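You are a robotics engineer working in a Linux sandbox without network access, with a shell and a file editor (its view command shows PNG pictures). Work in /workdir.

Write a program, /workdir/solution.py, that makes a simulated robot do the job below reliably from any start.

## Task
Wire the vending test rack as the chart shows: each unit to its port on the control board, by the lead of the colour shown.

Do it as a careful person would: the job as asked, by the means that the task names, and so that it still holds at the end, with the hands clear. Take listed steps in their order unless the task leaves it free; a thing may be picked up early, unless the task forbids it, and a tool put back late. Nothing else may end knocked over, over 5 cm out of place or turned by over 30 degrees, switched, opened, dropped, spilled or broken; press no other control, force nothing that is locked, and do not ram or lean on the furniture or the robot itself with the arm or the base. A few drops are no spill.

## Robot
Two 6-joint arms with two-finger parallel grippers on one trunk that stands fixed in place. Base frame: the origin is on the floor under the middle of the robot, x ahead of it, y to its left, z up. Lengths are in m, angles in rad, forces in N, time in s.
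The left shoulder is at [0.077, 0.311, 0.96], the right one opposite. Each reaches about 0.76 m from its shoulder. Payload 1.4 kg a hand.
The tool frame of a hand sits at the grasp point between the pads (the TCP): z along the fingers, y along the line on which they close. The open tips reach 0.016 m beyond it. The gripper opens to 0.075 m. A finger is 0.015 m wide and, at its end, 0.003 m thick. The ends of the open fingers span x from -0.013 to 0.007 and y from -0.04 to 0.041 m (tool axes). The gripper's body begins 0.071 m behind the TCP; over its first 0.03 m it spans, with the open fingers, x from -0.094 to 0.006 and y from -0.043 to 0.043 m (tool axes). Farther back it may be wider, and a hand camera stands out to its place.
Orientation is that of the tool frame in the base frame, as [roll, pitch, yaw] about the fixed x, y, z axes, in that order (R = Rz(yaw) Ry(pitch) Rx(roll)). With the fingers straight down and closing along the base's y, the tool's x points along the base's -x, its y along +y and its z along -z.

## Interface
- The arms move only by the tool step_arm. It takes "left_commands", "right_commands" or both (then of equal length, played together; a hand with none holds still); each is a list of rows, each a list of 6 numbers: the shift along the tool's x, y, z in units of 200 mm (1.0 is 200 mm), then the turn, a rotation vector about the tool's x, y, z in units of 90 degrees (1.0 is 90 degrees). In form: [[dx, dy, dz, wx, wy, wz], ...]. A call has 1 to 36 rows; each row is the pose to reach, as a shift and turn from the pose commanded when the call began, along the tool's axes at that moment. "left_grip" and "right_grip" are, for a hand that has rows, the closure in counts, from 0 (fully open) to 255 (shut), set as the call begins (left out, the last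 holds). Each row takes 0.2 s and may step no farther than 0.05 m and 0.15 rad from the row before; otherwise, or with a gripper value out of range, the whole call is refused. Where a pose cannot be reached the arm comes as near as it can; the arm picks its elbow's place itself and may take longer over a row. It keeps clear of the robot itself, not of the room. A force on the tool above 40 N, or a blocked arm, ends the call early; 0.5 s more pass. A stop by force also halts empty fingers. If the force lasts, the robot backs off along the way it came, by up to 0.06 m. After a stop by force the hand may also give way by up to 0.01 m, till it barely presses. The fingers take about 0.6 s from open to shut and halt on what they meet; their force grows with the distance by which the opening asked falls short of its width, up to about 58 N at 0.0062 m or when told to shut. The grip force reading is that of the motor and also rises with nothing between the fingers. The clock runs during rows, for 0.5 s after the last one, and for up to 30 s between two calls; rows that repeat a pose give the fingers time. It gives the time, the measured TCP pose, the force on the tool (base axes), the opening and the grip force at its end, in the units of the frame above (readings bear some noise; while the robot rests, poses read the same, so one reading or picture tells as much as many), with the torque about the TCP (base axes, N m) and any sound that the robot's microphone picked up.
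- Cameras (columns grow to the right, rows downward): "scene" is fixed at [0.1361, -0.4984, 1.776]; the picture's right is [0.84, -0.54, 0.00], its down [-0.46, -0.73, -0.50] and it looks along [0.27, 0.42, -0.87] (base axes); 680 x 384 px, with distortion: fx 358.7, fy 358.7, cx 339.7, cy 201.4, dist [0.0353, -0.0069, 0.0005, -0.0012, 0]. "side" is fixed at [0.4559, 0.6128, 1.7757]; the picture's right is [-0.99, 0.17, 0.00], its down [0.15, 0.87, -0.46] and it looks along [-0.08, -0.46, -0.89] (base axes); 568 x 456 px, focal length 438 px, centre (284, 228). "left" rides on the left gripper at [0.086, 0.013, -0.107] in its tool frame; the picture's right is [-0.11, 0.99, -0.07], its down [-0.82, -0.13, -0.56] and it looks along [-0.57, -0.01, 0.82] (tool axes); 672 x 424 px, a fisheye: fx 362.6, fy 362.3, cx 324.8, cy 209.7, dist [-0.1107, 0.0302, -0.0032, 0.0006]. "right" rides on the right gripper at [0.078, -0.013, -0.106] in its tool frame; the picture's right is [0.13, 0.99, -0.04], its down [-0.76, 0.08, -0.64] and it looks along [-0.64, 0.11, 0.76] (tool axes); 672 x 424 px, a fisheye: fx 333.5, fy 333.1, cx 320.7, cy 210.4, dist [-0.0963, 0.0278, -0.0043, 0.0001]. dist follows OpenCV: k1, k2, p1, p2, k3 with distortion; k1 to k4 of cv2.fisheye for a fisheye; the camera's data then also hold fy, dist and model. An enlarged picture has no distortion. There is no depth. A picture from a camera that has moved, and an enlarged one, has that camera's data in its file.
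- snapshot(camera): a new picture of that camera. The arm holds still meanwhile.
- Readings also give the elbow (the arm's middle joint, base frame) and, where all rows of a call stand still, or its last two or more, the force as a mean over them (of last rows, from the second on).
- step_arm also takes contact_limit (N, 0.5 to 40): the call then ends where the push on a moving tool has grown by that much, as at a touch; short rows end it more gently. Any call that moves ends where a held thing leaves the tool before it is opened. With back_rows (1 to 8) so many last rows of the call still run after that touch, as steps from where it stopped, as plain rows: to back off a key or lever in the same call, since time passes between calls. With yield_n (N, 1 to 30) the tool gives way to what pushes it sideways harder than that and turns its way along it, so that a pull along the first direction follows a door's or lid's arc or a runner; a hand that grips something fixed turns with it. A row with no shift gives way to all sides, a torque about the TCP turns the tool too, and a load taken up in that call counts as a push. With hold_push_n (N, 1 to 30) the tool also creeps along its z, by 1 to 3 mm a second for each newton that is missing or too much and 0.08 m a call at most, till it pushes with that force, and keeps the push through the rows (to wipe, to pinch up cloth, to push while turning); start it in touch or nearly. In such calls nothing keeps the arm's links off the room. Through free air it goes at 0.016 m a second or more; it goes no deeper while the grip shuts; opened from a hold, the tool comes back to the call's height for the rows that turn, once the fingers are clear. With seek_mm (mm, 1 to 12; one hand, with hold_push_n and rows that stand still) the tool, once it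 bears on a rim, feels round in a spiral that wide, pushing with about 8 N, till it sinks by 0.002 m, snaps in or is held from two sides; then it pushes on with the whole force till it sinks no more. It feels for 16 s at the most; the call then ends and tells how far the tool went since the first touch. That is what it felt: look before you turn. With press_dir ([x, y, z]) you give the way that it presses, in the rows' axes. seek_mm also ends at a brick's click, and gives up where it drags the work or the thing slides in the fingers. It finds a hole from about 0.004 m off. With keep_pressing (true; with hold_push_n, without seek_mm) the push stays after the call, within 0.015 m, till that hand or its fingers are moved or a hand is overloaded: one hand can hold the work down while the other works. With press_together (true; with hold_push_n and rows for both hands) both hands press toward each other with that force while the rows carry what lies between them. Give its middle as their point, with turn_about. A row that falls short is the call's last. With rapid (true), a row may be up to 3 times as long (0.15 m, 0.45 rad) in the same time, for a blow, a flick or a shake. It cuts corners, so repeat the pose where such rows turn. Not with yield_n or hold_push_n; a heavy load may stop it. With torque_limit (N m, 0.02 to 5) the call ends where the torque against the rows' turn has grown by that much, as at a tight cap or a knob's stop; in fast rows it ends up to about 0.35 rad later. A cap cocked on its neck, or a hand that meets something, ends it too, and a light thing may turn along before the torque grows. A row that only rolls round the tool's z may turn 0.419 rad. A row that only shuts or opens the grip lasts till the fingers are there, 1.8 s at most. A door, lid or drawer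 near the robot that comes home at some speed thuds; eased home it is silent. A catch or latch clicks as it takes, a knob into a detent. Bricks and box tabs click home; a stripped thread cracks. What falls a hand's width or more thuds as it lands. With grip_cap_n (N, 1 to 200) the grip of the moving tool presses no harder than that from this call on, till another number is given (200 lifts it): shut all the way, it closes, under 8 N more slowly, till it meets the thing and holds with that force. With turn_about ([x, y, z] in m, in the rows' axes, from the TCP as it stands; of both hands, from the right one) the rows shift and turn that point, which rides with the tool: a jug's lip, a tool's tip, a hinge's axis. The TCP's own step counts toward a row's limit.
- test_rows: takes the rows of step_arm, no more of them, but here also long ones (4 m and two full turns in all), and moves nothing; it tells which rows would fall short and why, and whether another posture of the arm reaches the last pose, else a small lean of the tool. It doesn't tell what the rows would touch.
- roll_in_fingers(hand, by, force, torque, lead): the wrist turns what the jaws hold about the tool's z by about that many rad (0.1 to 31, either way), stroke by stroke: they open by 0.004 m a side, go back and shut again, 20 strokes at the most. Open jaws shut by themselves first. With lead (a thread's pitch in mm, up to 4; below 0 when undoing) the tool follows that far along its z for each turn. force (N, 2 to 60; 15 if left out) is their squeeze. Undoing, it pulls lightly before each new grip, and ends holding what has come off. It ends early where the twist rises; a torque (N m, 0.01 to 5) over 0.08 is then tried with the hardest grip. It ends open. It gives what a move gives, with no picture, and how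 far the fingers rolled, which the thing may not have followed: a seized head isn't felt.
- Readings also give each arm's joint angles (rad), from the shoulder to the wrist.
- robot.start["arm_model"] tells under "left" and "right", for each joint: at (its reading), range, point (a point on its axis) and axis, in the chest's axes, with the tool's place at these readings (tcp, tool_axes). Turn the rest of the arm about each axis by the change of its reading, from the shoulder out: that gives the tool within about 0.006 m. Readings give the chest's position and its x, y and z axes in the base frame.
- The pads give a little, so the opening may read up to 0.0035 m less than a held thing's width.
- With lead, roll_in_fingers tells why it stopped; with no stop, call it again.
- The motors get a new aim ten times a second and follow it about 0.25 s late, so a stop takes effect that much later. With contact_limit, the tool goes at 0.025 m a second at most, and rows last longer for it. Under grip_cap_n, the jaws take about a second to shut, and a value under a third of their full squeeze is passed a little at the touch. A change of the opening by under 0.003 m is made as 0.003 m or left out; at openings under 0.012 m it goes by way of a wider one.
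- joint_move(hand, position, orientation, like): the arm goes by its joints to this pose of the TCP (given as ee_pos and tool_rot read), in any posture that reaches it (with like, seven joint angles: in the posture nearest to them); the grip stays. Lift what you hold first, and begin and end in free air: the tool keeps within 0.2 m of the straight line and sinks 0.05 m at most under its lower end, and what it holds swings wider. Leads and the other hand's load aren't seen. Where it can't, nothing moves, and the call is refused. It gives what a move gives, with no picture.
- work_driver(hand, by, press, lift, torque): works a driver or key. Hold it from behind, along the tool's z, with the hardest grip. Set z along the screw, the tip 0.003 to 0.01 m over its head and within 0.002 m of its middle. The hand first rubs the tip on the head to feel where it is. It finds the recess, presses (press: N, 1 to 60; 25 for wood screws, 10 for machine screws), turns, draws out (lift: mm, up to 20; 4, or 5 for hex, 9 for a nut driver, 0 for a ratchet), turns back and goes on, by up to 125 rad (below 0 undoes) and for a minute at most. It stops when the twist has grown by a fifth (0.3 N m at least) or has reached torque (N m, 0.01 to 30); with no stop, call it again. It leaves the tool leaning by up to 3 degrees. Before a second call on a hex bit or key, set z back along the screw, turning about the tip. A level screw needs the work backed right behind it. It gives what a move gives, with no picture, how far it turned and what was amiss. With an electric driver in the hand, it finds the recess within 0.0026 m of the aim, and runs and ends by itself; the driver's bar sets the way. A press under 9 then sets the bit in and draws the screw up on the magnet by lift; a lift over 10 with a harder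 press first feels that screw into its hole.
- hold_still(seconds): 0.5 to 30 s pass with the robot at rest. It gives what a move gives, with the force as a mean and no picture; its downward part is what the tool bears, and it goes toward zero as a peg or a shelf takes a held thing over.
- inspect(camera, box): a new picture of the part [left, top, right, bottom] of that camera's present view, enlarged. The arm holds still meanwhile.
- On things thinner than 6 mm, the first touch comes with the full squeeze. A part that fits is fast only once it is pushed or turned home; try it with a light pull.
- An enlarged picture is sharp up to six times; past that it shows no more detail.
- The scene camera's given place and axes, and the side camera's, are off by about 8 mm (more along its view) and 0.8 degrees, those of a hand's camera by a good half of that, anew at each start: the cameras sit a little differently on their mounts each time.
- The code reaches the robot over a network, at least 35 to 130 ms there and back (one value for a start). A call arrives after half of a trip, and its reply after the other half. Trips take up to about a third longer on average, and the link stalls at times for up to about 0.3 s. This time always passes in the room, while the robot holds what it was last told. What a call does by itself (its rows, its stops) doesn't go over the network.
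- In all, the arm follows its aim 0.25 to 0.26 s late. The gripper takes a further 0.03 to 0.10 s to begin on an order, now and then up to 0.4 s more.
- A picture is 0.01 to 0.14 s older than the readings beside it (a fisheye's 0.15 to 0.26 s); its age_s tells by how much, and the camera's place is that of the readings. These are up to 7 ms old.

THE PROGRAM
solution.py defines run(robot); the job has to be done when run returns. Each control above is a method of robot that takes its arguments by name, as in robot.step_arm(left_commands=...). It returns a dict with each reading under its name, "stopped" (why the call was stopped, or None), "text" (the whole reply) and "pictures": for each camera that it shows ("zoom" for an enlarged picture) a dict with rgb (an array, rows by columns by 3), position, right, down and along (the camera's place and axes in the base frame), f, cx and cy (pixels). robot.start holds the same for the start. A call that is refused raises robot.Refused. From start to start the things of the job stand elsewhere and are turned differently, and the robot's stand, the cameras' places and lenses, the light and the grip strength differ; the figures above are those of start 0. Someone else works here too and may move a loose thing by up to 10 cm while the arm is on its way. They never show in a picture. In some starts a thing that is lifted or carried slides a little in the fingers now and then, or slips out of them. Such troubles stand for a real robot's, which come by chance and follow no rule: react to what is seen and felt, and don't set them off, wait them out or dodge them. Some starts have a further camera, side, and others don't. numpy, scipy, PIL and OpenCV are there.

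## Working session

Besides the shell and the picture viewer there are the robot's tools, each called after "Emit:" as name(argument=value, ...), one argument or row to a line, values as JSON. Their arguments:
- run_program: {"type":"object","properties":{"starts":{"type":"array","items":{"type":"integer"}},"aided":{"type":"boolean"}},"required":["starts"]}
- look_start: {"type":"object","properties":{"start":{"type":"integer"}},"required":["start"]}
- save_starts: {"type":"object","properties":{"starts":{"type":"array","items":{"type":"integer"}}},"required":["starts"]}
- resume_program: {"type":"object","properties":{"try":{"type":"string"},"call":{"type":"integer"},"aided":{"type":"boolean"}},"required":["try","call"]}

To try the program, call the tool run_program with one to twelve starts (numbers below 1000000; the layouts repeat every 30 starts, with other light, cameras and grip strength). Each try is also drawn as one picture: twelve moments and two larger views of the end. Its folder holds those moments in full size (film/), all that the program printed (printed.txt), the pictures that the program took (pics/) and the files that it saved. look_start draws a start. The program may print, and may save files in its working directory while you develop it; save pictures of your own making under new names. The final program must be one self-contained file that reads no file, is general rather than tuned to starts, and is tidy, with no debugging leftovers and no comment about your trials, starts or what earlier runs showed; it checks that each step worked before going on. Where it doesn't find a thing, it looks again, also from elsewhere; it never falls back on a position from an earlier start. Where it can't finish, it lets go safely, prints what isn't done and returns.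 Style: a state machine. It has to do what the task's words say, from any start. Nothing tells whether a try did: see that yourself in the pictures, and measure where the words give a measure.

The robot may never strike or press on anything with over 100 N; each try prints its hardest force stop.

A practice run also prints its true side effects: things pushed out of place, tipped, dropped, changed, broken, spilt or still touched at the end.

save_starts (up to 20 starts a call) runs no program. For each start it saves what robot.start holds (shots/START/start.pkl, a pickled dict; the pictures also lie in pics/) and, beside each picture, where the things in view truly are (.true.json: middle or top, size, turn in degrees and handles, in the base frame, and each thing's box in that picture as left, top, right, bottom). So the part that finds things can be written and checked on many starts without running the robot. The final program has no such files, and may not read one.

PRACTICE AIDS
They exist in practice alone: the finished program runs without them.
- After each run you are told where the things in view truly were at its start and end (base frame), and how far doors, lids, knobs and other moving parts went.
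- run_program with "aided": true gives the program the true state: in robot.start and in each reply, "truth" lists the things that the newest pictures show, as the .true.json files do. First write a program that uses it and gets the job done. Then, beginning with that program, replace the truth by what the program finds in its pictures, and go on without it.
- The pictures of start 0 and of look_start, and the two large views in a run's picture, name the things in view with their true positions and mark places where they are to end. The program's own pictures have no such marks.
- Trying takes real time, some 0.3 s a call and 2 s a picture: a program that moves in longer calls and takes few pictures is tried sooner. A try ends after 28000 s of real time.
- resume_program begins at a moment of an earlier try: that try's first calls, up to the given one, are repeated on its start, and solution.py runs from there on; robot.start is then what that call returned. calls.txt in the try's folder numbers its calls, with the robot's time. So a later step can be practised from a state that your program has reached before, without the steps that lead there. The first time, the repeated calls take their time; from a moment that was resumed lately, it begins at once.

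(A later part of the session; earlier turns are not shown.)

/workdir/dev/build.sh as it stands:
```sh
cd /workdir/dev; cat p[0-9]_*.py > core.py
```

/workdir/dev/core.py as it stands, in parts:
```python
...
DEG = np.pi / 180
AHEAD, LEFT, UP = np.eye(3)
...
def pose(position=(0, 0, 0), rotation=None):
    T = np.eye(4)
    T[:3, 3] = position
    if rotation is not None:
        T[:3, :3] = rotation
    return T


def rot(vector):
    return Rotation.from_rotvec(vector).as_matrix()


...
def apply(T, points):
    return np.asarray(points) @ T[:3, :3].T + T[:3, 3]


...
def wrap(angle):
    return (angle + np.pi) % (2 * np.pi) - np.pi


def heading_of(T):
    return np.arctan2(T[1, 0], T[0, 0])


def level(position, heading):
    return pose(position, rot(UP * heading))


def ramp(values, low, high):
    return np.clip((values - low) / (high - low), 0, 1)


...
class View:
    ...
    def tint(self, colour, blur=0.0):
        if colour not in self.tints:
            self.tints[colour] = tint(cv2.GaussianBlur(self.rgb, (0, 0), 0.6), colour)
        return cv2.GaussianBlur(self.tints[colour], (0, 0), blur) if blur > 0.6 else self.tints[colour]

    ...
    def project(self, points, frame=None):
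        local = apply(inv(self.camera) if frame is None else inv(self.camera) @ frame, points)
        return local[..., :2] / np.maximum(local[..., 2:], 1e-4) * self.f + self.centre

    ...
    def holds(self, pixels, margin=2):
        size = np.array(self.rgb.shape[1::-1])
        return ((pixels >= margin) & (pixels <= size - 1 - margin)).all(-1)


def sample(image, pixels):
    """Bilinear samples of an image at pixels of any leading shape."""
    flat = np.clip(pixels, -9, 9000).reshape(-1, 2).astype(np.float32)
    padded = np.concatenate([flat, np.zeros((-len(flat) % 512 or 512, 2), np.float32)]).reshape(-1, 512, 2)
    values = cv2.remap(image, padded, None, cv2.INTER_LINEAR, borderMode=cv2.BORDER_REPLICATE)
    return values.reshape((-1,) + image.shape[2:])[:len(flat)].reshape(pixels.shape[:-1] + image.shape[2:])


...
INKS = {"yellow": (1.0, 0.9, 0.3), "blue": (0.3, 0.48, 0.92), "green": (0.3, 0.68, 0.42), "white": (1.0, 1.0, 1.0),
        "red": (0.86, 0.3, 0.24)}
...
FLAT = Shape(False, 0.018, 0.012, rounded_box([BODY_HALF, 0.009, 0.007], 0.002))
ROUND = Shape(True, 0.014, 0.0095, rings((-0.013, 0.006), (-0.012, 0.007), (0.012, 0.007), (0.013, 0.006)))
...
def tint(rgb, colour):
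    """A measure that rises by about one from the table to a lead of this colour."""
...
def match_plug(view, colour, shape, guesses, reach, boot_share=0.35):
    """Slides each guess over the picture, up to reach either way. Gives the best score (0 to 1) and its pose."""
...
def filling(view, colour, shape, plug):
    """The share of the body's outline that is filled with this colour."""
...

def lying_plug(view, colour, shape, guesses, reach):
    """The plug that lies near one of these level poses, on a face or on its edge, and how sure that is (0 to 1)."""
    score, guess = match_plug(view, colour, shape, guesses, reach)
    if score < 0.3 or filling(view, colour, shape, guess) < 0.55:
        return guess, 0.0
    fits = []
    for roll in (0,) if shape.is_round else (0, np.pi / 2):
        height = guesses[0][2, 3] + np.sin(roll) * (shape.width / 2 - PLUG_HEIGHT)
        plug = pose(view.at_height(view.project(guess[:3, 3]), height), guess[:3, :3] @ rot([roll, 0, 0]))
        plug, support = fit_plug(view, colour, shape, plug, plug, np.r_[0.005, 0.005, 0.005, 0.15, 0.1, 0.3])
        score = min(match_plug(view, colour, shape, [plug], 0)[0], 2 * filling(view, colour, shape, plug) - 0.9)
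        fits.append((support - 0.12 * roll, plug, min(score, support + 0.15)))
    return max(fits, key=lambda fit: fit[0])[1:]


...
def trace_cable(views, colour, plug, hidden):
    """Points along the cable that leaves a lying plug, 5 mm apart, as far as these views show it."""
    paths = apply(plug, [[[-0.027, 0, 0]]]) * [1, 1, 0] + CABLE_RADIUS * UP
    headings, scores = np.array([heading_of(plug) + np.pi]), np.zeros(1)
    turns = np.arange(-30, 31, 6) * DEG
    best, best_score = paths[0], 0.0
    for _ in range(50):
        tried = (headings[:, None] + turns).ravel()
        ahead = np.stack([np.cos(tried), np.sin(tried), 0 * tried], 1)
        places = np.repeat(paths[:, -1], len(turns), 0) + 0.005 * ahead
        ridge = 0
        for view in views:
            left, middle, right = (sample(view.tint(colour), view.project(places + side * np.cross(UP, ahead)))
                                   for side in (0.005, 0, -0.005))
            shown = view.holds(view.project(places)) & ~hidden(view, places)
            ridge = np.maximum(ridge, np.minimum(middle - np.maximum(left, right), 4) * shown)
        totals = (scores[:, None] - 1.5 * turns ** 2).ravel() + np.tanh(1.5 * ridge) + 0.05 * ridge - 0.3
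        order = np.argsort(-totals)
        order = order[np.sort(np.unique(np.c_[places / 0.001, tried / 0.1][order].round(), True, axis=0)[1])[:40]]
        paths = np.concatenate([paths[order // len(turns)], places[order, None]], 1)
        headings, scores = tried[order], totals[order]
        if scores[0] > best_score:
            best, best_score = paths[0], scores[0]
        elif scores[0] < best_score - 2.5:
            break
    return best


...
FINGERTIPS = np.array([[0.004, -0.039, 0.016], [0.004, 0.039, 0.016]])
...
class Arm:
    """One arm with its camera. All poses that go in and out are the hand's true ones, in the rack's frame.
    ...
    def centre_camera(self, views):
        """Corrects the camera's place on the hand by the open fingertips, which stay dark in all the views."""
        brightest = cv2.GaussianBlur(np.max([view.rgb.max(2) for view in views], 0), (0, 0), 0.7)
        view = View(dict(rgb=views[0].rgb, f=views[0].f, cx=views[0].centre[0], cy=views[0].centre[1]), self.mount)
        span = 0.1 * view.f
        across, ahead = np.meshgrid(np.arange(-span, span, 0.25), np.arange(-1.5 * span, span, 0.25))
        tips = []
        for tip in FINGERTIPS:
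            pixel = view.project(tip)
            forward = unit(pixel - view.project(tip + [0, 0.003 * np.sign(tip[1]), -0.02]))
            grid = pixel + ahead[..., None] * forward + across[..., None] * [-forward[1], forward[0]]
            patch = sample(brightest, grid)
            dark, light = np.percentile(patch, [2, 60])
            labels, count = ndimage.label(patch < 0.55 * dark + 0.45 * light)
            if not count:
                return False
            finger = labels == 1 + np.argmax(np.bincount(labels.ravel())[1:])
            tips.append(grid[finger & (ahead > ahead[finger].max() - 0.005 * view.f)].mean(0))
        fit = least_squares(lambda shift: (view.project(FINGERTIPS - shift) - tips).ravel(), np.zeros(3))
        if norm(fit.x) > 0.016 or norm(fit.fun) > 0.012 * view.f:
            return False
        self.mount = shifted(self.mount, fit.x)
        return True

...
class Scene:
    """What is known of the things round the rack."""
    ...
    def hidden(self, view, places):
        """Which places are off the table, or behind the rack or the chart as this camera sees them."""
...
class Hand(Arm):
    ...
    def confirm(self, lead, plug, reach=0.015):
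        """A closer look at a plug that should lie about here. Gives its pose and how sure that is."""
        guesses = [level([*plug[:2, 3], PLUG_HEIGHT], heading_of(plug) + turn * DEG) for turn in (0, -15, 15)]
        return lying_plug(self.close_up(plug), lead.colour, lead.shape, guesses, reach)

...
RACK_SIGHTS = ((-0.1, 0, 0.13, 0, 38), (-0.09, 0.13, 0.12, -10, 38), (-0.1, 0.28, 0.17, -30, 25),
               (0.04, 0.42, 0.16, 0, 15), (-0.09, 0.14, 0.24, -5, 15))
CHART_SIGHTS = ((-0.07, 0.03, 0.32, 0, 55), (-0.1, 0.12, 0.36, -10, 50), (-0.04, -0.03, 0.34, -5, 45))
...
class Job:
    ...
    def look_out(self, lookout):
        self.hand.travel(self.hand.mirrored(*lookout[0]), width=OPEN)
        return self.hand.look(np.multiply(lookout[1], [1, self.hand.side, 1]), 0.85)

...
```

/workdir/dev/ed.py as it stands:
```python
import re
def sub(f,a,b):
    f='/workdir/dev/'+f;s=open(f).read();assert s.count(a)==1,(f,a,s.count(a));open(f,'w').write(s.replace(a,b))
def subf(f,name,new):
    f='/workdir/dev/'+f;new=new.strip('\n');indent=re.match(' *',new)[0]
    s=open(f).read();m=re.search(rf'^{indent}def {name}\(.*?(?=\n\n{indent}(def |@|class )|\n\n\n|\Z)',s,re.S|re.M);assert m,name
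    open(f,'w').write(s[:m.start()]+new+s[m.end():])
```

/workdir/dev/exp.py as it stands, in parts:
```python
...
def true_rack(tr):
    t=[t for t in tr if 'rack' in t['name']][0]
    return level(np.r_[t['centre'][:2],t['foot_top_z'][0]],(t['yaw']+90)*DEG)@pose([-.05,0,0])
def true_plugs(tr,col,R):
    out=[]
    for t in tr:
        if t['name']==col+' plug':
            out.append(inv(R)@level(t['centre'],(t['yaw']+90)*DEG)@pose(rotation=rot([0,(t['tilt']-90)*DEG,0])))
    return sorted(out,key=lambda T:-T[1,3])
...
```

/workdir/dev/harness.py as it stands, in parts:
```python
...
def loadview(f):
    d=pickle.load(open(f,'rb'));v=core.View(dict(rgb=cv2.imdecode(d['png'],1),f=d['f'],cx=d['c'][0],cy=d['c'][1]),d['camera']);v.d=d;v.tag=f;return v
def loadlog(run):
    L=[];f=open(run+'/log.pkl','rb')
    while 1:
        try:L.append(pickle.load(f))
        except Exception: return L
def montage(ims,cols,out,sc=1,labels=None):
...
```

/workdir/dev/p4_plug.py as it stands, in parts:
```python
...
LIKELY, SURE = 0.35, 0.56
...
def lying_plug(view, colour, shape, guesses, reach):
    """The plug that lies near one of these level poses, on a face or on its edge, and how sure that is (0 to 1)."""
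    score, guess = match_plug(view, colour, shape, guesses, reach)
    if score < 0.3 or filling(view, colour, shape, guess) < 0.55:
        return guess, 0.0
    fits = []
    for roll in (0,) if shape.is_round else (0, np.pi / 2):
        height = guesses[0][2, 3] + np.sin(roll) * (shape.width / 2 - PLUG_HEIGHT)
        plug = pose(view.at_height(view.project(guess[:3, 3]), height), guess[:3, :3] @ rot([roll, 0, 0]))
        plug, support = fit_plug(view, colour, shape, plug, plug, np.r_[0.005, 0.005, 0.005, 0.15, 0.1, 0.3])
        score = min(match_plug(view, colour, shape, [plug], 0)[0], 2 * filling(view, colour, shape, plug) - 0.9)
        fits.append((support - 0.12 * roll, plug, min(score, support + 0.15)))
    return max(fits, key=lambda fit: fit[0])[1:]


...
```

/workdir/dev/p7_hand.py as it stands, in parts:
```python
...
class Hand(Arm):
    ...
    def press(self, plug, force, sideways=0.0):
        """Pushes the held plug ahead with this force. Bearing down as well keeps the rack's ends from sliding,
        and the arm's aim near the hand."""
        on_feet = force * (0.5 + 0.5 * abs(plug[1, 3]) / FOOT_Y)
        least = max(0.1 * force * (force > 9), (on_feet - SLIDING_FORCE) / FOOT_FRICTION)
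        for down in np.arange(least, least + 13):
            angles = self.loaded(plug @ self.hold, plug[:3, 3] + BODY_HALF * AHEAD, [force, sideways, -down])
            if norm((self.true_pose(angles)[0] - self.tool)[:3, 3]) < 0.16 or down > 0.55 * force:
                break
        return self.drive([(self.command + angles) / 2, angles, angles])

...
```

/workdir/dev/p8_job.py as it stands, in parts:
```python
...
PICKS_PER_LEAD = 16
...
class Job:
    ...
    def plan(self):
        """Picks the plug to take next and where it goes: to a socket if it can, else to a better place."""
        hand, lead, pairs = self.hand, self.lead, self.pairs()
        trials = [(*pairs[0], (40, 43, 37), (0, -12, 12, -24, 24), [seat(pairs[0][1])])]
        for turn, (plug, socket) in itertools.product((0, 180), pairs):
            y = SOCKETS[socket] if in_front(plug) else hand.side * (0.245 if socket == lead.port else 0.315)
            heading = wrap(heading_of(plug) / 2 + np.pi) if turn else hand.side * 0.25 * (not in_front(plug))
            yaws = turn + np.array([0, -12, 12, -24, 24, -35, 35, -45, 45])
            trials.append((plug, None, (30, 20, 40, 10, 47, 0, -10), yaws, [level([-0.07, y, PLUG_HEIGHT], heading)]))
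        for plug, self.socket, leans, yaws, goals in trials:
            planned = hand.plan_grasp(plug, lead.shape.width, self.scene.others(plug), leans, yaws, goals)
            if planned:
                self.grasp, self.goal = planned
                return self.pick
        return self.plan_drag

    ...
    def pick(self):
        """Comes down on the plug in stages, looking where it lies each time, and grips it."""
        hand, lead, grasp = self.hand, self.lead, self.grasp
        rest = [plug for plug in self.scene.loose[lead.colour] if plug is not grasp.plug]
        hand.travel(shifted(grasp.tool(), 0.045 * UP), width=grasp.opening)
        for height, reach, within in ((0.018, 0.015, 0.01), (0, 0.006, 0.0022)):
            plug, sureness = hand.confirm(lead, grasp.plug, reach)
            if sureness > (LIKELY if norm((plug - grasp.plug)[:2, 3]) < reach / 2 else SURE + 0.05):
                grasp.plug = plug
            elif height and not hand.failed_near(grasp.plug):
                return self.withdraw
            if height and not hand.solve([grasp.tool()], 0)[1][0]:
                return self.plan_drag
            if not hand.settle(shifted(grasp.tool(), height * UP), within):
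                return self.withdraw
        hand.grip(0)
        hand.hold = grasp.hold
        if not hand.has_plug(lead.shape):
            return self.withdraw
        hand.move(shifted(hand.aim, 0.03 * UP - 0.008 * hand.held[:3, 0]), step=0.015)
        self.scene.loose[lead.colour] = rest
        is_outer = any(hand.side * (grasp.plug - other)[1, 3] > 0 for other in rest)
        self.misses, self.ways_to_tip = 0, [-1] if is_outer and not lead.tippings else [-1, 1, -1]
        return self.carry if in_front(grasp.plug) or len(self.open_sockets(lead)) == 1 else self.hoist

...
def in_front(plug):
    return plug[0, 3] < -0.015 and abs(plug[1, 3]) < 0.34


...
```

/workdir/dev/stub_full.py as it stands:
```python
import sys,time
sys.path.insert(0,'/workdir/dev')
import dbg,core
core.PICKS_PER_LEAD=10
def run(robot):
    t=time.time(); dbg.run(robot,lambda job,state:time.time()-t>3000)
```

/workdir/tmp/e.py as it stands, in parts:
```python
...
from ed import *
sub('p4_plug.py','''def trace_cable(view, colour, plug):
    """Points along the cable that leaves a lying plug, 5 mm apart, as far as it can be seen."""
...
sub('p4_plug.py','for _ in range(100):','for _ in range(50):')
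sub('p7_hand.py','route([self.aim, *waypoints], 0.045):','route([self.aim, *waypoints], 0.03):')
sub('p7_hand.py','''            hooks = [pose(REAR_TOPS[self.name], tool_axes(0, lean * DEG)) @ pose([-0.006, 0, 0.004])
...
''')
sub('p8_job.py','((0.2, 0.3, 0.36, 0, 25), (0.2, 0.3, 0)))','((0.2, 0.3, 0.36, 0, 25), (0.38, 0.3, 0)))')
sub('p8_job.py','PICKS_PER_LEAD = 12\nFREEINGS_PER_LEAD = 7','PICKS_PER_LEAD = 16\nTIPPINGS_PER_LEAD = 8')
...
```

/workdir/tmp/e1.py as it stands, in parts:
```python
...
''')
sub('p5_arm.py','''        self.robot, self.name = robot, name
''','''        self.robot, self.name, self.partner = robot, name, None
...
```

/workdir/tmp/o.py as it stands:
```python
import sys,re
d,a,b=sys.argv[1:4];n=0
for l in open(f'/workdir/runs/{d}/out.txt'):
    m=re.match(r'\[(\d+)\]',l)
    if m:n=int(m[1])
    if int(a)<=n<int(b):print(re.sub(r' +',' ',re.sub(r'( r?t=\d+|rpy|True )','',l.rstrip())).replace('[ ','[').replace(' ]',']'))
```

```bash
cd /workdir && sed -n 1,40p dev/exp.py | grep -n "def true_" -A12 | head -40; python - <<'E'
import sys;sys.path.insert(0,'dev')
from ed import *
sub('p4_plug.py','''def lying_plug(view''','''def ridge(view, colour, places, across):
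    """How far a cable of this colour stands out at these places from what lies to both sides of it."""
    left, middle, right = (sample(view.tint(colour), view.project(places + side * across))
                           for side in (0.005, 0, -0.005))
    return (middle - np.maximum(left, right)) * view.holds(view.project(places))


def tail(view, colour, plug):
    """How clearly (0 to 1) a cable leaves the rear of a level plug, straight or bent."""
    lengths, bends = np.meshgrid(np.arange(0.003, 0.016, 0.002), np.arange(-80, 81, 10))
    places = apply(plug, np.stack([-0.0235 - lengths, bends * lengths ** 2 / 2, -5 * lengths ** 2], -1))
    return ramp(ridge(view, colour, places, plug[:3, 1]), 0.05, 0.4).mean(1).max()


def lying_plug(view''')
sub('p4_plug.py','''        ridge = 0
        for view in views:
            left, middle, right = (sample(view.tint(colour), view.project(places + side * np.cross(UP, ahead)))
                                   for side in (0.005, 0, -0.005))
            shown = view.holds(view.project(places)) & ~hidden(view, places)
            ridge = np.maximum(ridge, np.minimum(middle - np.maximum(left, right), 4) * shown)
        totals = (scores[:, None] - 1.5 * turns ** 2).ravel() + np.tanh(1.5 * ridge) + 0.05 * ridge - 0.3
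''','''        shown = np.max([np.clip(ridge(view, colour, places, np.cross(UP, ahead)), 0, 4) * ~hidden(view, places)
                        for view in views], 0)
        totals = (scores[:, None] - 1.5 * turns ** 2).ravel() + np.tanh(1.5 * shown) + 0.05 * shown - 0.3
''')
E
sh dev/build.sh
cat > tmp/flip.py <<'E'
import sys,glob;sys.path.insert(0,'/workdir/dev')
from harness import *
from core import *
from exp import true_rack,true_plugs
from multiprocessing import Pool
def one(d):
    out=[]
    L=loadlog(d);rack=None;byn={}
    for n,name,k,o,_ in L:
        for u in o.get('truth') or []:
            if 'rack' in u['name']:rack=u
        byn[n]=rack
    for f in sorted(glob.glob(d+'/v/*look_out.pkl')+glob.glob(d+'/v/*confirm.pkl')):
        v=loadview(f);n=int(f.split('/')[-1][:4])
        if not v.d['truth'] or not byn[n]:continue
        for c in INKS:
            sh=ROUND if c in('white','red') else FLAT
            for T in true_plugs(v.d['truth'],c,true_rack([byn[n]])):
                if T[2,3]>.02 or not v.holds(v.project(T[:3,3]),30) or Scene().hidden(v,T[None,:3,3])[0]:continue
                s,g=match_plug(v,c,sh,[level([*T[:2,3],.007],t*DEG) for t in range(0,360,20)],.009)
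                if s<.3 or filling(v,c,sh,g)<.55:continue
                r=g@level([0,0,0],np.pi)
                out.append((f,c,s,abs(wrap(heading_of(g)-heading_of(T)))/DEG,tail(v,c,g),tail(v,c,r),g))
    return out
if __name__=='__main__':
    R=sum(Pool(2).map(one,sorted(glob.glob('/workdir/runs/039*'))),[]);pickle.dump(R,open('/workdir/tmp/flip.pkl','wb'))
    print(len(R))
    for r in R:
        if r[3]>40 or r[5]>r[4]-.1:print(r[0][18:],r[1],'%.2f %.0f %.2f %.2f'%r[2:6])
E
time python tmp/flip.py
```

```text
4:def true_rack(tr):
5-    t=[t for t in tr if 'rack' in t['name']][0]
6-    return level(np.r_[t['centre'][:2],t['foot_top_z'][0]],(t['yaw']+90)*DEG)@pose([-.05,0,0])
7:def true_plugs(tr,col,R):
8-    out=[]
9-    for t in tr:
10-        if t['name']==col+' plug':
11-            out.append(inv(R)@level(t['centre'],(t['yaw']+90)*DEG)@pose(rotation=rot([0,(t['tilt']-90)*DEG,0])))
12-    return sorted(out,key=lambda T:-T[1,3])
13-def settle(a,T,n=2):
14-    for k in range(n):
15-        s,t=difference(a.tool,T)
16-        A=a.aim
17-        a.move(pose(A[:3,3]+s,rot(t)@A[:3,:3]),rest=1)
18-def measure(a,col,shape,P,reach=.012,spread=np.r_[.02,.02,.02,.3,.3,.3]):
19-    v=a.look(P[:3,3],.25);sc,Q=match_plug(v,col,shape,[P],reach);Q,q=fit_plug(v,col,shape,Q,P,spread);print('fit',round(sc,2),round(q,2),show(Q));return Q
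1186
start30/v/0039_l_look_out.pkl yellow 0.70 170 0.00 0.29
start30/v/0075_l_look_out.pkl white 0.63 6 0.02 0.00
start30/v/0241_l_confirm.pkl yellow 0.65 11 0.00 0.00
start30/v/0292_r_confirm.pkl white 0.59 6 0.00 0.01
start30/v/0294_r_confirm.pkl white 0.54 6 0.00 0.01
start30/v/0481_r_look_out.pkl red 0.65 172 0.00 0.43
start30/v/0483_r_confirm.pkl red 0.57 172 0.01 0.57
start30/v/0485_r_confirm.pkl red 0.61 172 0.01 0.81
start30/v/0576_r_confirm.pkl red 0.68 177 0.07 0.61
start30/v/0591_r_confirm.pkl red 0.64 177 0.06 0.62
start30/v/0606_r_confirm.pkl red 0.65 176 0.05 0.58
start30/v/0619_r_confirm.pkl red 0.55 172 0.09 0.38
start30/v/0621_r_confirm.pkl red 0.47 172 0.02 0.54
start30/v/0635_r_confirm.pkl red 0.53 172 0.01 0.48
start30/v/0637_r_confirm.pkl red 0.48 172 0.02 0.57
start31/v/0037_l_look_out.pkl white 0.73 3 0.01 0.01
start31/v/0039_l_look_out.pkl yellow 0.82 4 0.00 0.00
start31/v/0043_l_look_out.pkl white 0.71 3 0.00 0.00
start31/v/0187_l_look_out.pkl yellow 0.88 4 0.00 0.00
start31/v/0293_r_confirm.pkl white 0.73 3 0.05 0.00
start33/v/0473_r_confirm.pkl white 0.65 2 0.29 0.29
start33/v/0575_r_look_out.pkl red 0.65 172 0.00 0.43
start33/v/0577_r_confirm.pkl red 0.51 172 0.00 0.87
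start33/v/0670_r_confirm.pkl red 0.91 4 0.62 0.57
start33/v/0681_r_look_out.pkl red 0.92 3 0.43 0.43
start33/v/0683_r_confirm.pkl red 0.61 3 0.51 1.00
start33/v/0685_r_confirm.pkl red 0.62 3 0.27 0.59
start34/v/0030_r_look_out.pkl yellow 0.40 169 0.00 0.00
start34/v/0041_l_look_out.pkl yellow 0.64 11 0.00 0.00
start34/v/0085_l_confirm.pkl green 0.38 167 0.00 0.14
start34/v/0117_r_look_out.pkl yellow 0.52 169 0.00 0.00
start34/v/0149_r_look_out.pkl yellow 0.46 169 0.00 0.00
start34/v/0183_l_look_out.pkl white 0.38 159 0.40 0.00
start34/v/0183_l_look_out.pkl white 0.51 21 0.02 0.00
start34/v/0188_l_look_out.pkl yellow 0.66 11 0.00 0.01
start34/v/0189_l_confirm.pkl yellow 0.65 11 0.00 0.06
start34/v/0191_l_look_out.pkl white 0.41 159 0.58 0.00
start34/v/0195_l_look_out.pkl yellow 0.63 11 0.00 0.02
start34/v/0197_l_look_out.pkl yellow 0.68 11 0.02 0.03
start34/v/0215_l_look_out.pkl white 0.40 159 0.38 0.00
start34/v/0215_l_look_out.pkl white 0.51 21 0.04 0.00
start37/v/0041_l_look_out.pkl yellow 0.53 3 0.10 0.04
start37/v/0198_l_look_out.pkl yellow 0.54 3 0.11 0.06
start37/v/0200_l_confirm.pkl yellow 0.63 3 0.05 0.06
start37/v/0204_l_confirm.pkl yellow 0.58 3 0.22 0.33
start37/v/0253_l_confirm.pkl yellow 0.56 10 0.08 0.02
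start37/v/0255_l_confirm.pkl yellow 0.57 10 0.11 0.27
start37/v/0343_r_confirm.pkl white 0.51 9 0.43 0.41
start39/v/0037_l_look_out.pkl green 0.90 4 0.00 0.00
start39/v/0043_l_look_out.pkl green 0.86 4 0.00 0.00
start39/v/0187_l_look_out.pkl white 0.53 33 0.00 0.00
start39/v/0187_l_look_out.pkl white 0.50 130 0.00 0.07
start39/v/0187_l_look_out.pkl red 0.35 9 0.00 0.00
start39/v/0187_l_look_out.pkl red 0.31 146 0.00 0.00
start39/v/0257_l_confirm.pkl yellow 0.55 108 0.11 0.00
start39/v/0298_l_confirm.pkl yellow 0.57 98 0.01 0.13
start39/v/0300_l_confirm.pkl yellow 0.58 98 0.02 0.08
start40/v/0338_r_look_out.pkl white 0.47 172 0.27 0.43
start40/v/0348_r_look_out.pkl white 0.67 8 0.00 0.00
start40/v/0574_r_confirm.pkl red 0.72 5 1.00 1.00
start41/v/0041_l_look_out.pkl yellow 0.64 4 0.00 0.00
start41/v/0076_l_look_out.pkl white 0.39 135 0.00 0.29
start41/v/0076_l_look_out.pkl red 0.65 6 0.07 0.00
start41/v/0180_l_look_out.pkl yellow 0.48 4 0.00 0.00
start41/v/0180_l_look_out.pkl red 0.39 6 0.01 0.00
start41/v/0180_l_look_out.pkl red 0.33 6 0.00 0.00
start41/v/0181_l_confirm.pkl yellow 0.42 4 0.00 0.00
start41/v/0185_l_look_out.pkl yellow 0.65 4 0.00 0.00
start41/v/0186_l_confirm.pkl yellow 0.65 4 0.00 0.00
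start41/v/0194_l_look_out.pkl white 0.40 135 0.04 0.13
start41/v/0248_l_look_out.pkl yellow 0.37 91 1.00 0.00
start41/v/0250_l_confirm.pkl yellow 0.58 91 0.86 0.00
start41/v/0252_l_confirm.pkl yellow 0.43 91 1.00 0.00
start41/v/0266_l_look_out.pkl yellow 0.76 173 0.00 0.00
start41/v/0268_l_confirm.pkl yellow 0.81 173 0.14 0.00
start41/v/0270_l_confirm.pkl yellow 0.78 173 0.00 0.17
start41/v/0429_r_look_out.pkl white 0.60 172 0.00 0.44
start41/v/0431_r_confirm.pkl white 0.57 172 0.00 0.63
start41/v/0433_r_confirm.pkl white 0.49 90 0.10 0.27
start43/v/0189_l_look_out.pkl white 0.40 33 0.07 0.00
start43/v/0272_l_confirm.pkl yellow 0.70 17 0.00 0.00
start43/v/0493_r_confirm.pkl white 0.53 173 0.29 0.43
start43/v/0551_r_confirm.pkl red 0.40 19 0.00 0.16
start43/v/0553_r_confirm.pkl red 0.44 101 0.01 0.00
start44/v/0037_l_look_out.pkl yellow 0.48 10 0.08 0.11
start44/v/0043_l_look_out.pkl yellow 0.47 10 0.07 0.12
start44/v/0234_l_confirm.pkl yellow 0.40 10 0.00 0.00
start44/v/0359_l_confirm.pkl yellow 0.74 4 0.22 0.17
start45/v/0030_r_look_out.pkl blue 0.94 3 0.00 0.00
start45/v/0076_l_look_out.pkl red 0.47 6 0.00 0.04
start45/v/0182_l_confirm.pkl yellow 0.71 14 0.38 0.29
start45/v/0321_r_look_out.pkl white 0.71 171 0.43 0.00
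start45/v/0321_r_look_out.pkl white 0.64 172 0.46 0.00
start45/v/0323_r_look_out.pkl white 0.70 171 0.43 0.01
start45/v/0323_r_look_out.pkl white 0.64 172 0.43 0.00
start45/v/0325_r_look_out.pkl white 0.61 171 0.43 0.00
start45/v/0325_r_look_out.pkl white 0.73 172 0.44 0.00
start45/v/0327_r_look_out.pkl white 0.64 171 0.39 0.01
start45/v/0327_r_look_out.pkl white 0.63 172 0.43 0.01
start45/v/0329_r_look_out.pkl white 0.69 171 0.43 0.01
start45/v/0329_r_look_out.pkl white 0.66 172 0.43 0.00
start45/v/0331_r_look_out.pkl white 0.64 171 0.35 0.05
start45/v/0331_r_look_out.pkl white 0.57 172 0.43 0.00
start45/v/0346_r_look_out.pkl white 0.91 175 1.00 0.01
start45/v/0346_r_look_out.pkl white 0.68 170 1.00 0.02
start45/v/0348_r_confirm.pkl white 0.70 175 0.97 0.02
start45/v/0348_r_confirm.pkl white 0.67 170 0.43 0.05
start45/v/0350_r_confirm.pkl white 0.61 175 0.14 0.04
start45/v/0350_r_confirm.pkl white 0.68 170 0.29 0.00
start45/v/0384_r_look_out.pkl white 0.92 179 1.00 0.03
start45/v/0384_r_look_out.pkl white 0.90 179 0.69 0.02
start45/v/0386_r_confirm.pkl white 0.97 179 0.71 0.06
start45/v/0386_r_confirm.pkl white 0.82 179 0.00 0.00
start45/v/0388_r_confirm.pkl white 0.95 179 1.00 0.09
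start45/v/0388_r_confirm.pkl white 0.90 179 0.14 0.00
start45/v/0471_r_confirm.pkl red 0.64 9 0.00 0.00
start47/v/0366_r_confirm.pkl red 0.62 9 0.61 0.61
real	0m17.039s
user	0m28.694s
sys	0m1.868s
```

```bash
cd /workdir && python - <<'E'
import sys;sys.path.insert(0,'dev')
from ed import *
sub('p4_plug.py','np.arange(0.003, 0.016, 0.002)','np.arange(0.004, 0.019, 0.002)')
sub('p4_plug.py','''        return guess, 0.0
    fits = []
''','''        return guess, 0.0
    reverse = guess @ pose(rotation=rot(UP * np.pi))
    if tail(view, colour, reverse) > 0.25 + 2 * tail(view, colour, guess):
        guess = match_plug(view, colour, shape, [reverse], 0.009)[1]
    fits = []
''')
sub('p8_job.py','''            heading = wrap(heading_of(plug) / 2 + np.pi) if turn else hand.side * 0.25 * (not in_front(plug))
''','''            outward = np.sign(lead.span) * (1 if socket == lead.unit else -1)
            unwound = wrap(heading_of(plug) - outward) + outward
            heading = wrap(unwound / 2 + np.pi) if turn else hand.side * 0.25 * (not in_front(plug))
''')
sub('p8_job.py','''            plug, sureness = hand.confirm(lead, grasp.plug, reach)
            if sureness >''','''            plug, sureness = hand.confirm(lead, grasp.plug, reach)
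            if sureness > LIKELY and plug[:3, 0] @ grasp.plug[:3, 0] < 0:
                self.scene.loose[lead.colour] = rest + [plug]
                lead.picks += 1
                return self.plan if sureness > SURE and lead.picks < PICKS_PER_LEAD else self.withdraw
            if sureness >''')
sub('p7_hand.py','least = max(0.1 * force * (force > 9), ','least = max(0.1 * force * (force > 9) + 0.25 * min(force, 0), ')
E
sh dev/build.sh; python tmp/o.py 039_start40 109 176 | cut -c1-150;echo;  python tmp/o.py 039_start33 152 200 | cut -c1-150; head -12 runs/039_start34/out.txt | cut -c1-150
```

```text
[109] LOCATE green A
[111] PLAN green A ([-49.2 -55.6 7.] [0. 0. -2.], [-50.3 -125.7 7.] [0. 0. -2.])
 plan_grasp (twist [0. 0. 0.] hold [-10.3 0. 11.] [180. 40. 180.] open 0.040 plug [-50.1 -123.5 5.9] [0.6 0.9 -0.8], [-13. -126. 45.] [0. 0. 0.])
[111] PICK green BILLS
 confirm ([-54.3 -124.8 7.1] [0. -0. -1.5], 0.87)
 settle [-0.9 0.9 -0.5]
 confirm ([-52.9 -124.2 6.8] [0.3 -0.7 -1.1], 0.57)
 settle [-1.7 0.4 0.7]
[118] CARRY green BILLS
 sight_rack tip [-30. 0.6 8.] [-55. -125.5 53.2] [-0.4 0.6 0.2]
 measure_hold w 0.0172 [-11.7 -0.4 10.7] [-180. 39.4 179.5]
[122] ALIGN green BILLS
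 measure_hold w 0.0169 [-11.7 -0.4 10.7] [-180. 39.4 179.5]
 sight_rack tip [-5.8 1. 2.6] [-30.8 -125. 47.6] [-0.1 -0.1 0.1]
 sight_rack tip [-3.8 0.9 0.3] [-28.8 -125.1 45.4] [0.2 0.2 0.1]
[127] ENTER green BILLS ([-48.4 -57.6 7.] [0. 0. 4.], [-28.2 -125.7 45.] [-0. -1. 0.])
 press None F 3 read [-8.5 -2.7 0.2] enc [-24.1 -128.1 44.2] [-0.2 0.3 -0.2] w 0.0169
 press None F 6 read [-8.4 -1.7 0.1] enc [-23.1 -128.2 44.8] [-0.3 0.3 -0.1] w 0.0169
 sight_rack tip [-0.1 -1.5 -1.] [-25.1 -127.5 44.1] [-0.3 0.3 0.1]
 press None F 9 read [-9.8 -1.1 -0.4] enc [-24.4 -127.8 45.2] [-0.2 0.1 -0.2] w 0.0169
 sight_rack tip [-0.1 -1.5 -0.9] [-25.1 -127.5 44.1] [-0.2 0.1 0.1]
 press None F 0 read [-1.4 0.4 -0.1] enc [-28.3 -127.1 44.7] [-0.5 1. 0.1] w 0.0169
[134] BACK_OUT green BILLS
[135] ALIGN green BILLS
 measure_hold w 0.0169 [-11.7 -0.4 10.6] [-179.4 39.4 179.9]
 sight_rack tip [-3.8 -1.4 4.9] [-28.8 -127.1 49.7] [0.2 -0.5 -0.6]
 sight_rack tip [-2.6 0.6 4.3] [-27.6 -125.2 49.1] [0.2 -0.4 -0.3]
 sight_rack tip [-2.8 1.2 1.7] [-27.8 -124.8 46.7] [0.1 -0.1 -0.]
 sight_rack tip [-2.4 1.6 1.5] [-27.4 -124.5 46.4] [0.1 -0.2 0.1]
 sight_rack tip [-4.1 0.4 -2.3] [-29.1 -125.7 42.9] [-0.2 0.3 0.3]
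[146] BACK_OUT green BILLS
[147] ALIGN green BILLS
 measure_hold w 0.0169 [-11.8 -0.5 10.7] [-179.7 39.4 -179.9]
 sight_rack tip [-6.3 -0.5 1.8] [-31.3 -126.3 46.7] [-0. -0.2 -0.4]
 sight_rack tip [-3.6 2.9 6.1] [-28.6 -123.1 51.] [0.4 -0.2 0.1]
 sight_rack tip [-2.4 2. 6.8] [-27.4 -124.1 51.7] [0.3 -0.3 0.2]
 sight_rack tip [-0.5 0.6 3.8] [-25.5 -125.4 48.7] [0.2 -0.4 0.1]
 sight_rack tip [-2.3 -0.6 2.2] [-27.3 -126.6 47.3] [-0.1 0. 0.1]
[158] ENTER green BILLS ([-48.4 -57.6 7.] [0. 0. 5.], [-26.4 -127.8 47.] [0. 0. 0.])
 press None F 3 read [-2.7 0.7 -0.4] enc [-24.1 -127.9 46.] [-0.1 0. -0.3] w 0.0169
 press None F 6 read [-0.4 3.7 -1.] enc [-23. -128.3 46.9] [-0.1 -0.1 -0.4] w 0.0169
 sight_rack tip [0. -1.3 0.6] [-25. -127.3 45.6] [-0.1 -0.2 -0.1]
 press None F 9 read [-11.9 -1.7 -0.6] enc [-24. -128.2 46.] [-0.2 -0. -0.3] w 0.0169
 sight_rack tip [0.1 -1.3 0.7] [-24.9 -127.3 45.6] [-0.1 -0.1 -0.1]
 press None F 0 read [0.5 2.6 -0.9] enc [-28.3 -126.9 44.4] [-0.3 0.5 0.2] w 0.0169
[165] BACK_OUT green BILLS
[166] ALIGN green BILLS
 measure_hold w 0.0169 [-11.7 -0.4 10.6] [-179.5 39.4 179.9]
 sight_rack tip [-1. -0.5 8.8] [-26. -126.3 53.4] [0.6 -0.9 -0.6]
 sight_rack tip [-4.5 -1.9 -4.] [-29.5 -127.8 41.1] [-0.1 0.4 -0.3]
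 sight_rack tip [-2.6 -0.6 -1.3] [-27.6 -126.4 43.8] [0. 0.2 -0.3]
[173] ENTER green BILLS ([-48.4 -57.6 7.] [0. 0. 5.], [-26.4 -127.8 44.] [-0. -1. -1.])
 press None F 3 read [-2.6 -0.1 -0.7] enc [-20.3 -128. 45.8] [-0.5 -0.3 -0.4] w 0.0169
 press None F 6 read [-6.3 -0.2 -1.1] enc [-15.6 -128.2 46.2] [-0.2 -1. -0.6] w 0.0169
 sight_rack tip [6.9 0.4 0.5] [-18.1 -125.5 45.1] [-0.2 -1. -0.2]

[156] CARRY green E
 sight_rack tip [-24.6 -3.9 13.8] [-49.6 -59.8 58.8] [0.1 0.1 -0.1]
 measure_hold w 0.0171 [-12.3 -0.5 9.] [-179.8 39.3 179.8]
[160] ALIGN green E
 measure_hold w 0.0171 [-12. -0.5 8.9] [-179.4 39.5 -179.9]
 sight_rack tip [-7.9 -0.2 -0.3] [-32.9 -56.2 44.8] [-0. 0.1 0.1]
 sight_rack tip [-2.6 2.1 2.9] [-27.6 -53.9 47.8] [0.3 -0.3 0.]
 sight_rack tip [-1.8 0.9 2.4] [-26.8 -55.1 47.3] [0.2 -0.2 -0.]
 sight_rack tip [-3.6 -1.1 -1.6] [-28.6 -57.1 43.6] [-0.3 0.3 -0.]
 sight_rack tip [-3. -0.5 -0.9] [-28. -56.4 44.3] [-0.3 0.3 -0.1]
[171] BACK_OUT green E
[172] ALIGN green E
 measure_hold w 0.0171 [-12.1 -0.5 8.9] [-179.2 39.4 -179.9]
 sight_rack tip [-8.7 -1.1 -0.7] [-33.7 -57. 44.3] [-0.1 0.2 -0.2]
 sight_rack tip [-3.5 2.8 4.8] [-28.5 -53.3 49.7] [0.3 -0.3 0.3]
 sight_rack tip [-2.8 2.3 4.7] [-27.8 -53.8 49.6] [0.3 -0.3 0.1]
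 sight_rack tip [-1.1 0.2 3.2] [-26.1 -55.8 48.1] [0.3 -0.2 -0.]
 sight_rack tip [-1.1 -0.2 1.1] [-26.1 -56.2 46.] [-0.1 -0.2 -0.1]
[183] ENTER green E ([-26. -58.3 46.] [0. 0. -1.], [-12.8 -127.1 45.] [0. 0. 0.])
 press None F 3 read [-7.1 -4. -0.2] enc [-23.3 -57.8 45.3] [-0.5 0.1 -0.3] w 0.0171
 press None F 6 read [-3.9 4.6 -1.9] enc [-21.9 -58.9 45.9] [-0.6 -0.2 -0.4] w 0.0171
 sight_rack tip [0.3 -1.8 -1.5] [-24.7 -57.8 43.5] [-0.5 -0.2 -0.]
 press None F 9 read [-11.3 -3.6 0.2] enc [-23.8 -58.4 43.5] [-0.6 -0.1 -0.3] w 0.0171
 sight_rack tip [0.3 -1.8 -1.3] [-24.7 -57.8 43.6] [-0.5 -0.2 -0.1]
 press None F 0 read [0.6 2.2 -0.6] enc [-28.1 -55.3 42.8] [-0.4 0.5 0.3] w 0.0171
[190] BACK_OUT green E
[191] ALIGN green E
 measure_hold w 0.0171 [-12. -0.5 8.8] [-179.4 39.5 -179.6]
 sight_rack tip [-5.2 -2.9 1.8] [-30.2 -58.6 46.8] [0. 0. -0.6]
 sight_rack tip [-1.8 1.3 6.] [-26.8 -54.6 50.8] [0.5 -0.5 -0.3]
 sight_rack tip [-2.4 1.2 5.6] [-27.4 -54.9 50.5] [0.2 -0.2 0.1]
 sight_rack tip [-3.1 0.9 2.9] [-28.1 -55.3 47.9] [-0.1 0.1 0.4]
 sight_rack tip [-2.9 0.5 2.3] [-27.9 -55.5 47.3] [-0. 0. 0.1]
[0] t=0 rt=0 CALIBRATE None None 
      calibrate True [525.1  18.  729.7] rpy[ 0.   0.  -9.3]
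      centre_camera True [ 1.7  4.8 -0.2]
      calibrate True [522.8  37.3 730.7] rpy[-0.1  0.1 -5.6]
      calibrate True [528.6  21.5 727. ] rpy[ 0.  0. -8.]
      centre_camera False [0. 0. 0.]
      calibrate True [520.9  26.2 729.7] rpy[-0.   0.2 -6.1]
[26] t=33 rt=44 STUDY_CHART None None 
[28] t=36 rt=49 SURVEY None None 
[41] t=52 rt=85 CHOOSE_LEAD None None 
[41] t=52 rt=85 LOCATE blue None 
[43] t=59 rt=91 PLAN blue None ([-50.4  46.8   7. ] rpy[  0.   0. -13.], [-66.4 -21.3   7. ] rpy[  0.   0. -13.])
```

```bash
cd /workdir && cat > tmp/cc.py <<'E'
import sys,glob;sys.path.insert(0,'/workdir/dev')
from harness import *
from core import *
import core
d=sys.argv[1];h=sys.argv[2]
vs=[loadview(f) for f in sorted(glob.glob(f'/workdir/runs/{d}/v/*_{h}_calibrate.pkl'))][-5:]
class A:pass
a=A();a.mount=vs[-1].d['mount']
def tr(frame,ev,arg):
    if frame.f_code.co_name!='centre_camera':return None
    if ev=='return':
        L=frame.f_locals;print(L['tips'],L['fit'].x,L['fit'].fun,L['view'].f,L['view'].project(FINGERTIPS))
        im=np.dstack([L['brightest']]*3).astype(np.uint8).copy()
        for t in L['tips']:cv2.circle(im,tuple(int(x) for x in t),3,(255,0,0),1)
        for t in L['view'].project(FINGERTIPS):cv2.circle(im,tuple(int(x) for x in t),3,(0,255,0),1)
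        montage([im[::-1,::-1]]+[v.rgb[::-1,::-1] for v in vs],3,'/workdir/tmp/m.png',.6)
    return tr
sys.settrace(tr);print(Arm.centre_camera(a,vs))
E
python tmp/cc.py 039_start34 r; grep -h centre_camera runs/0[23]*/out.txt | sort | uniq | wc -l;  grep -H "centre_camera False" runs/0[23]*/out.txt
```

```text
[array([251.0916, 342.7239]), array([432.58  , 334.4022])] [-0.0019  0.0031 -0.0019] [-0.0381 -2.9508  0.0391  3.028 ] 333.2 [[258.5008 345.8345]
 [439.961  343.3359]]
False
133
runs/023_start11/out.txt:      centre_camera False [0. 0. 0.]
runs/025_start11/out.txt:      centre_camera False [0. 0. 0.]
runs/025_start27/out.txt:      centre_camera False [0. 0. 0.]
runs/039_start34/out.txt:      centre_camera False [0. 0. 0.]
```

View /workdir/tmp/m.png

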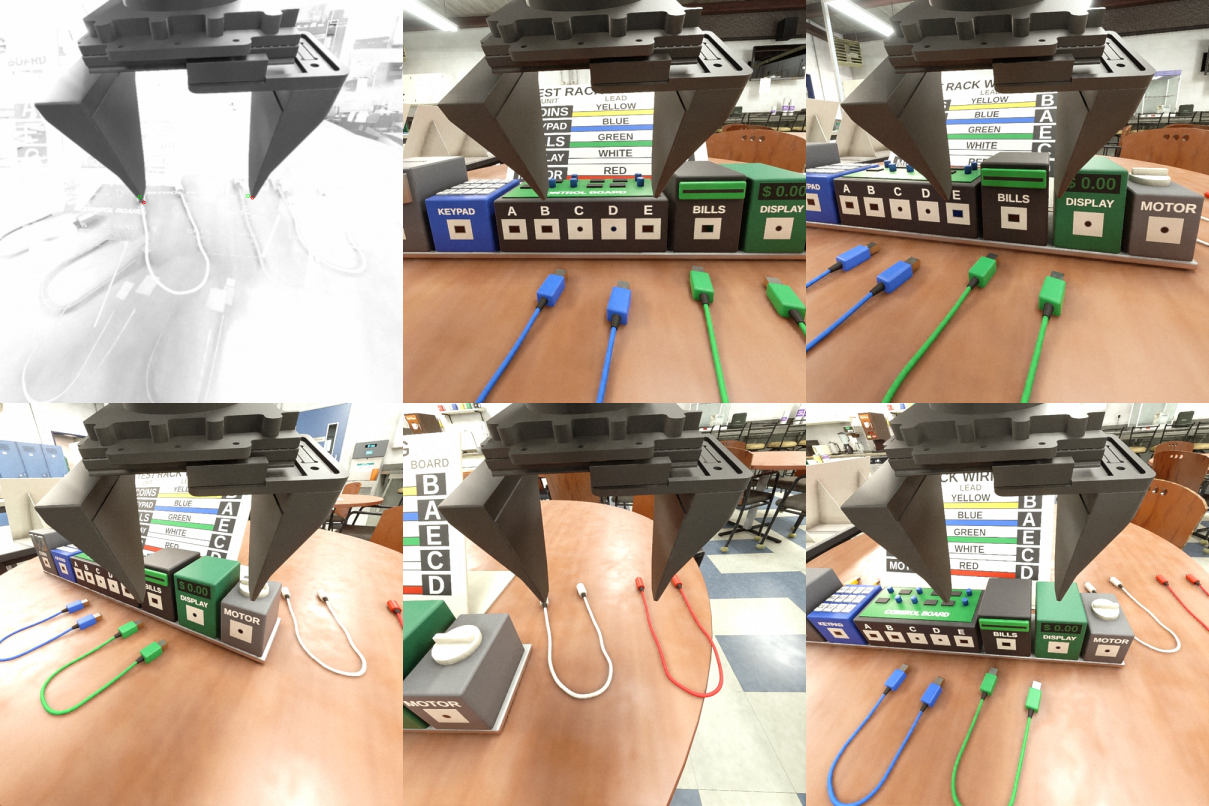

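```bash
cd /workdir && python - <<'E'
import sys;sys.path.insert(0,'dev')
from ed import *
sub('p8_job.py','(0.04, 0.42, 0.16, 0, 15), (-0.09','(0.04, 0.44, 0.16, 0, 15), (0.02, 0.42, 0.16, 0, 15), (-0.09')
sub('p5_arm.py','0.012 * view.f','0.02 * view.f')
E
sh dev/build.sh; awk 'length>120' dev/core.py; cp dev/stub_full.py solution.py
```

```text
(no output)
```

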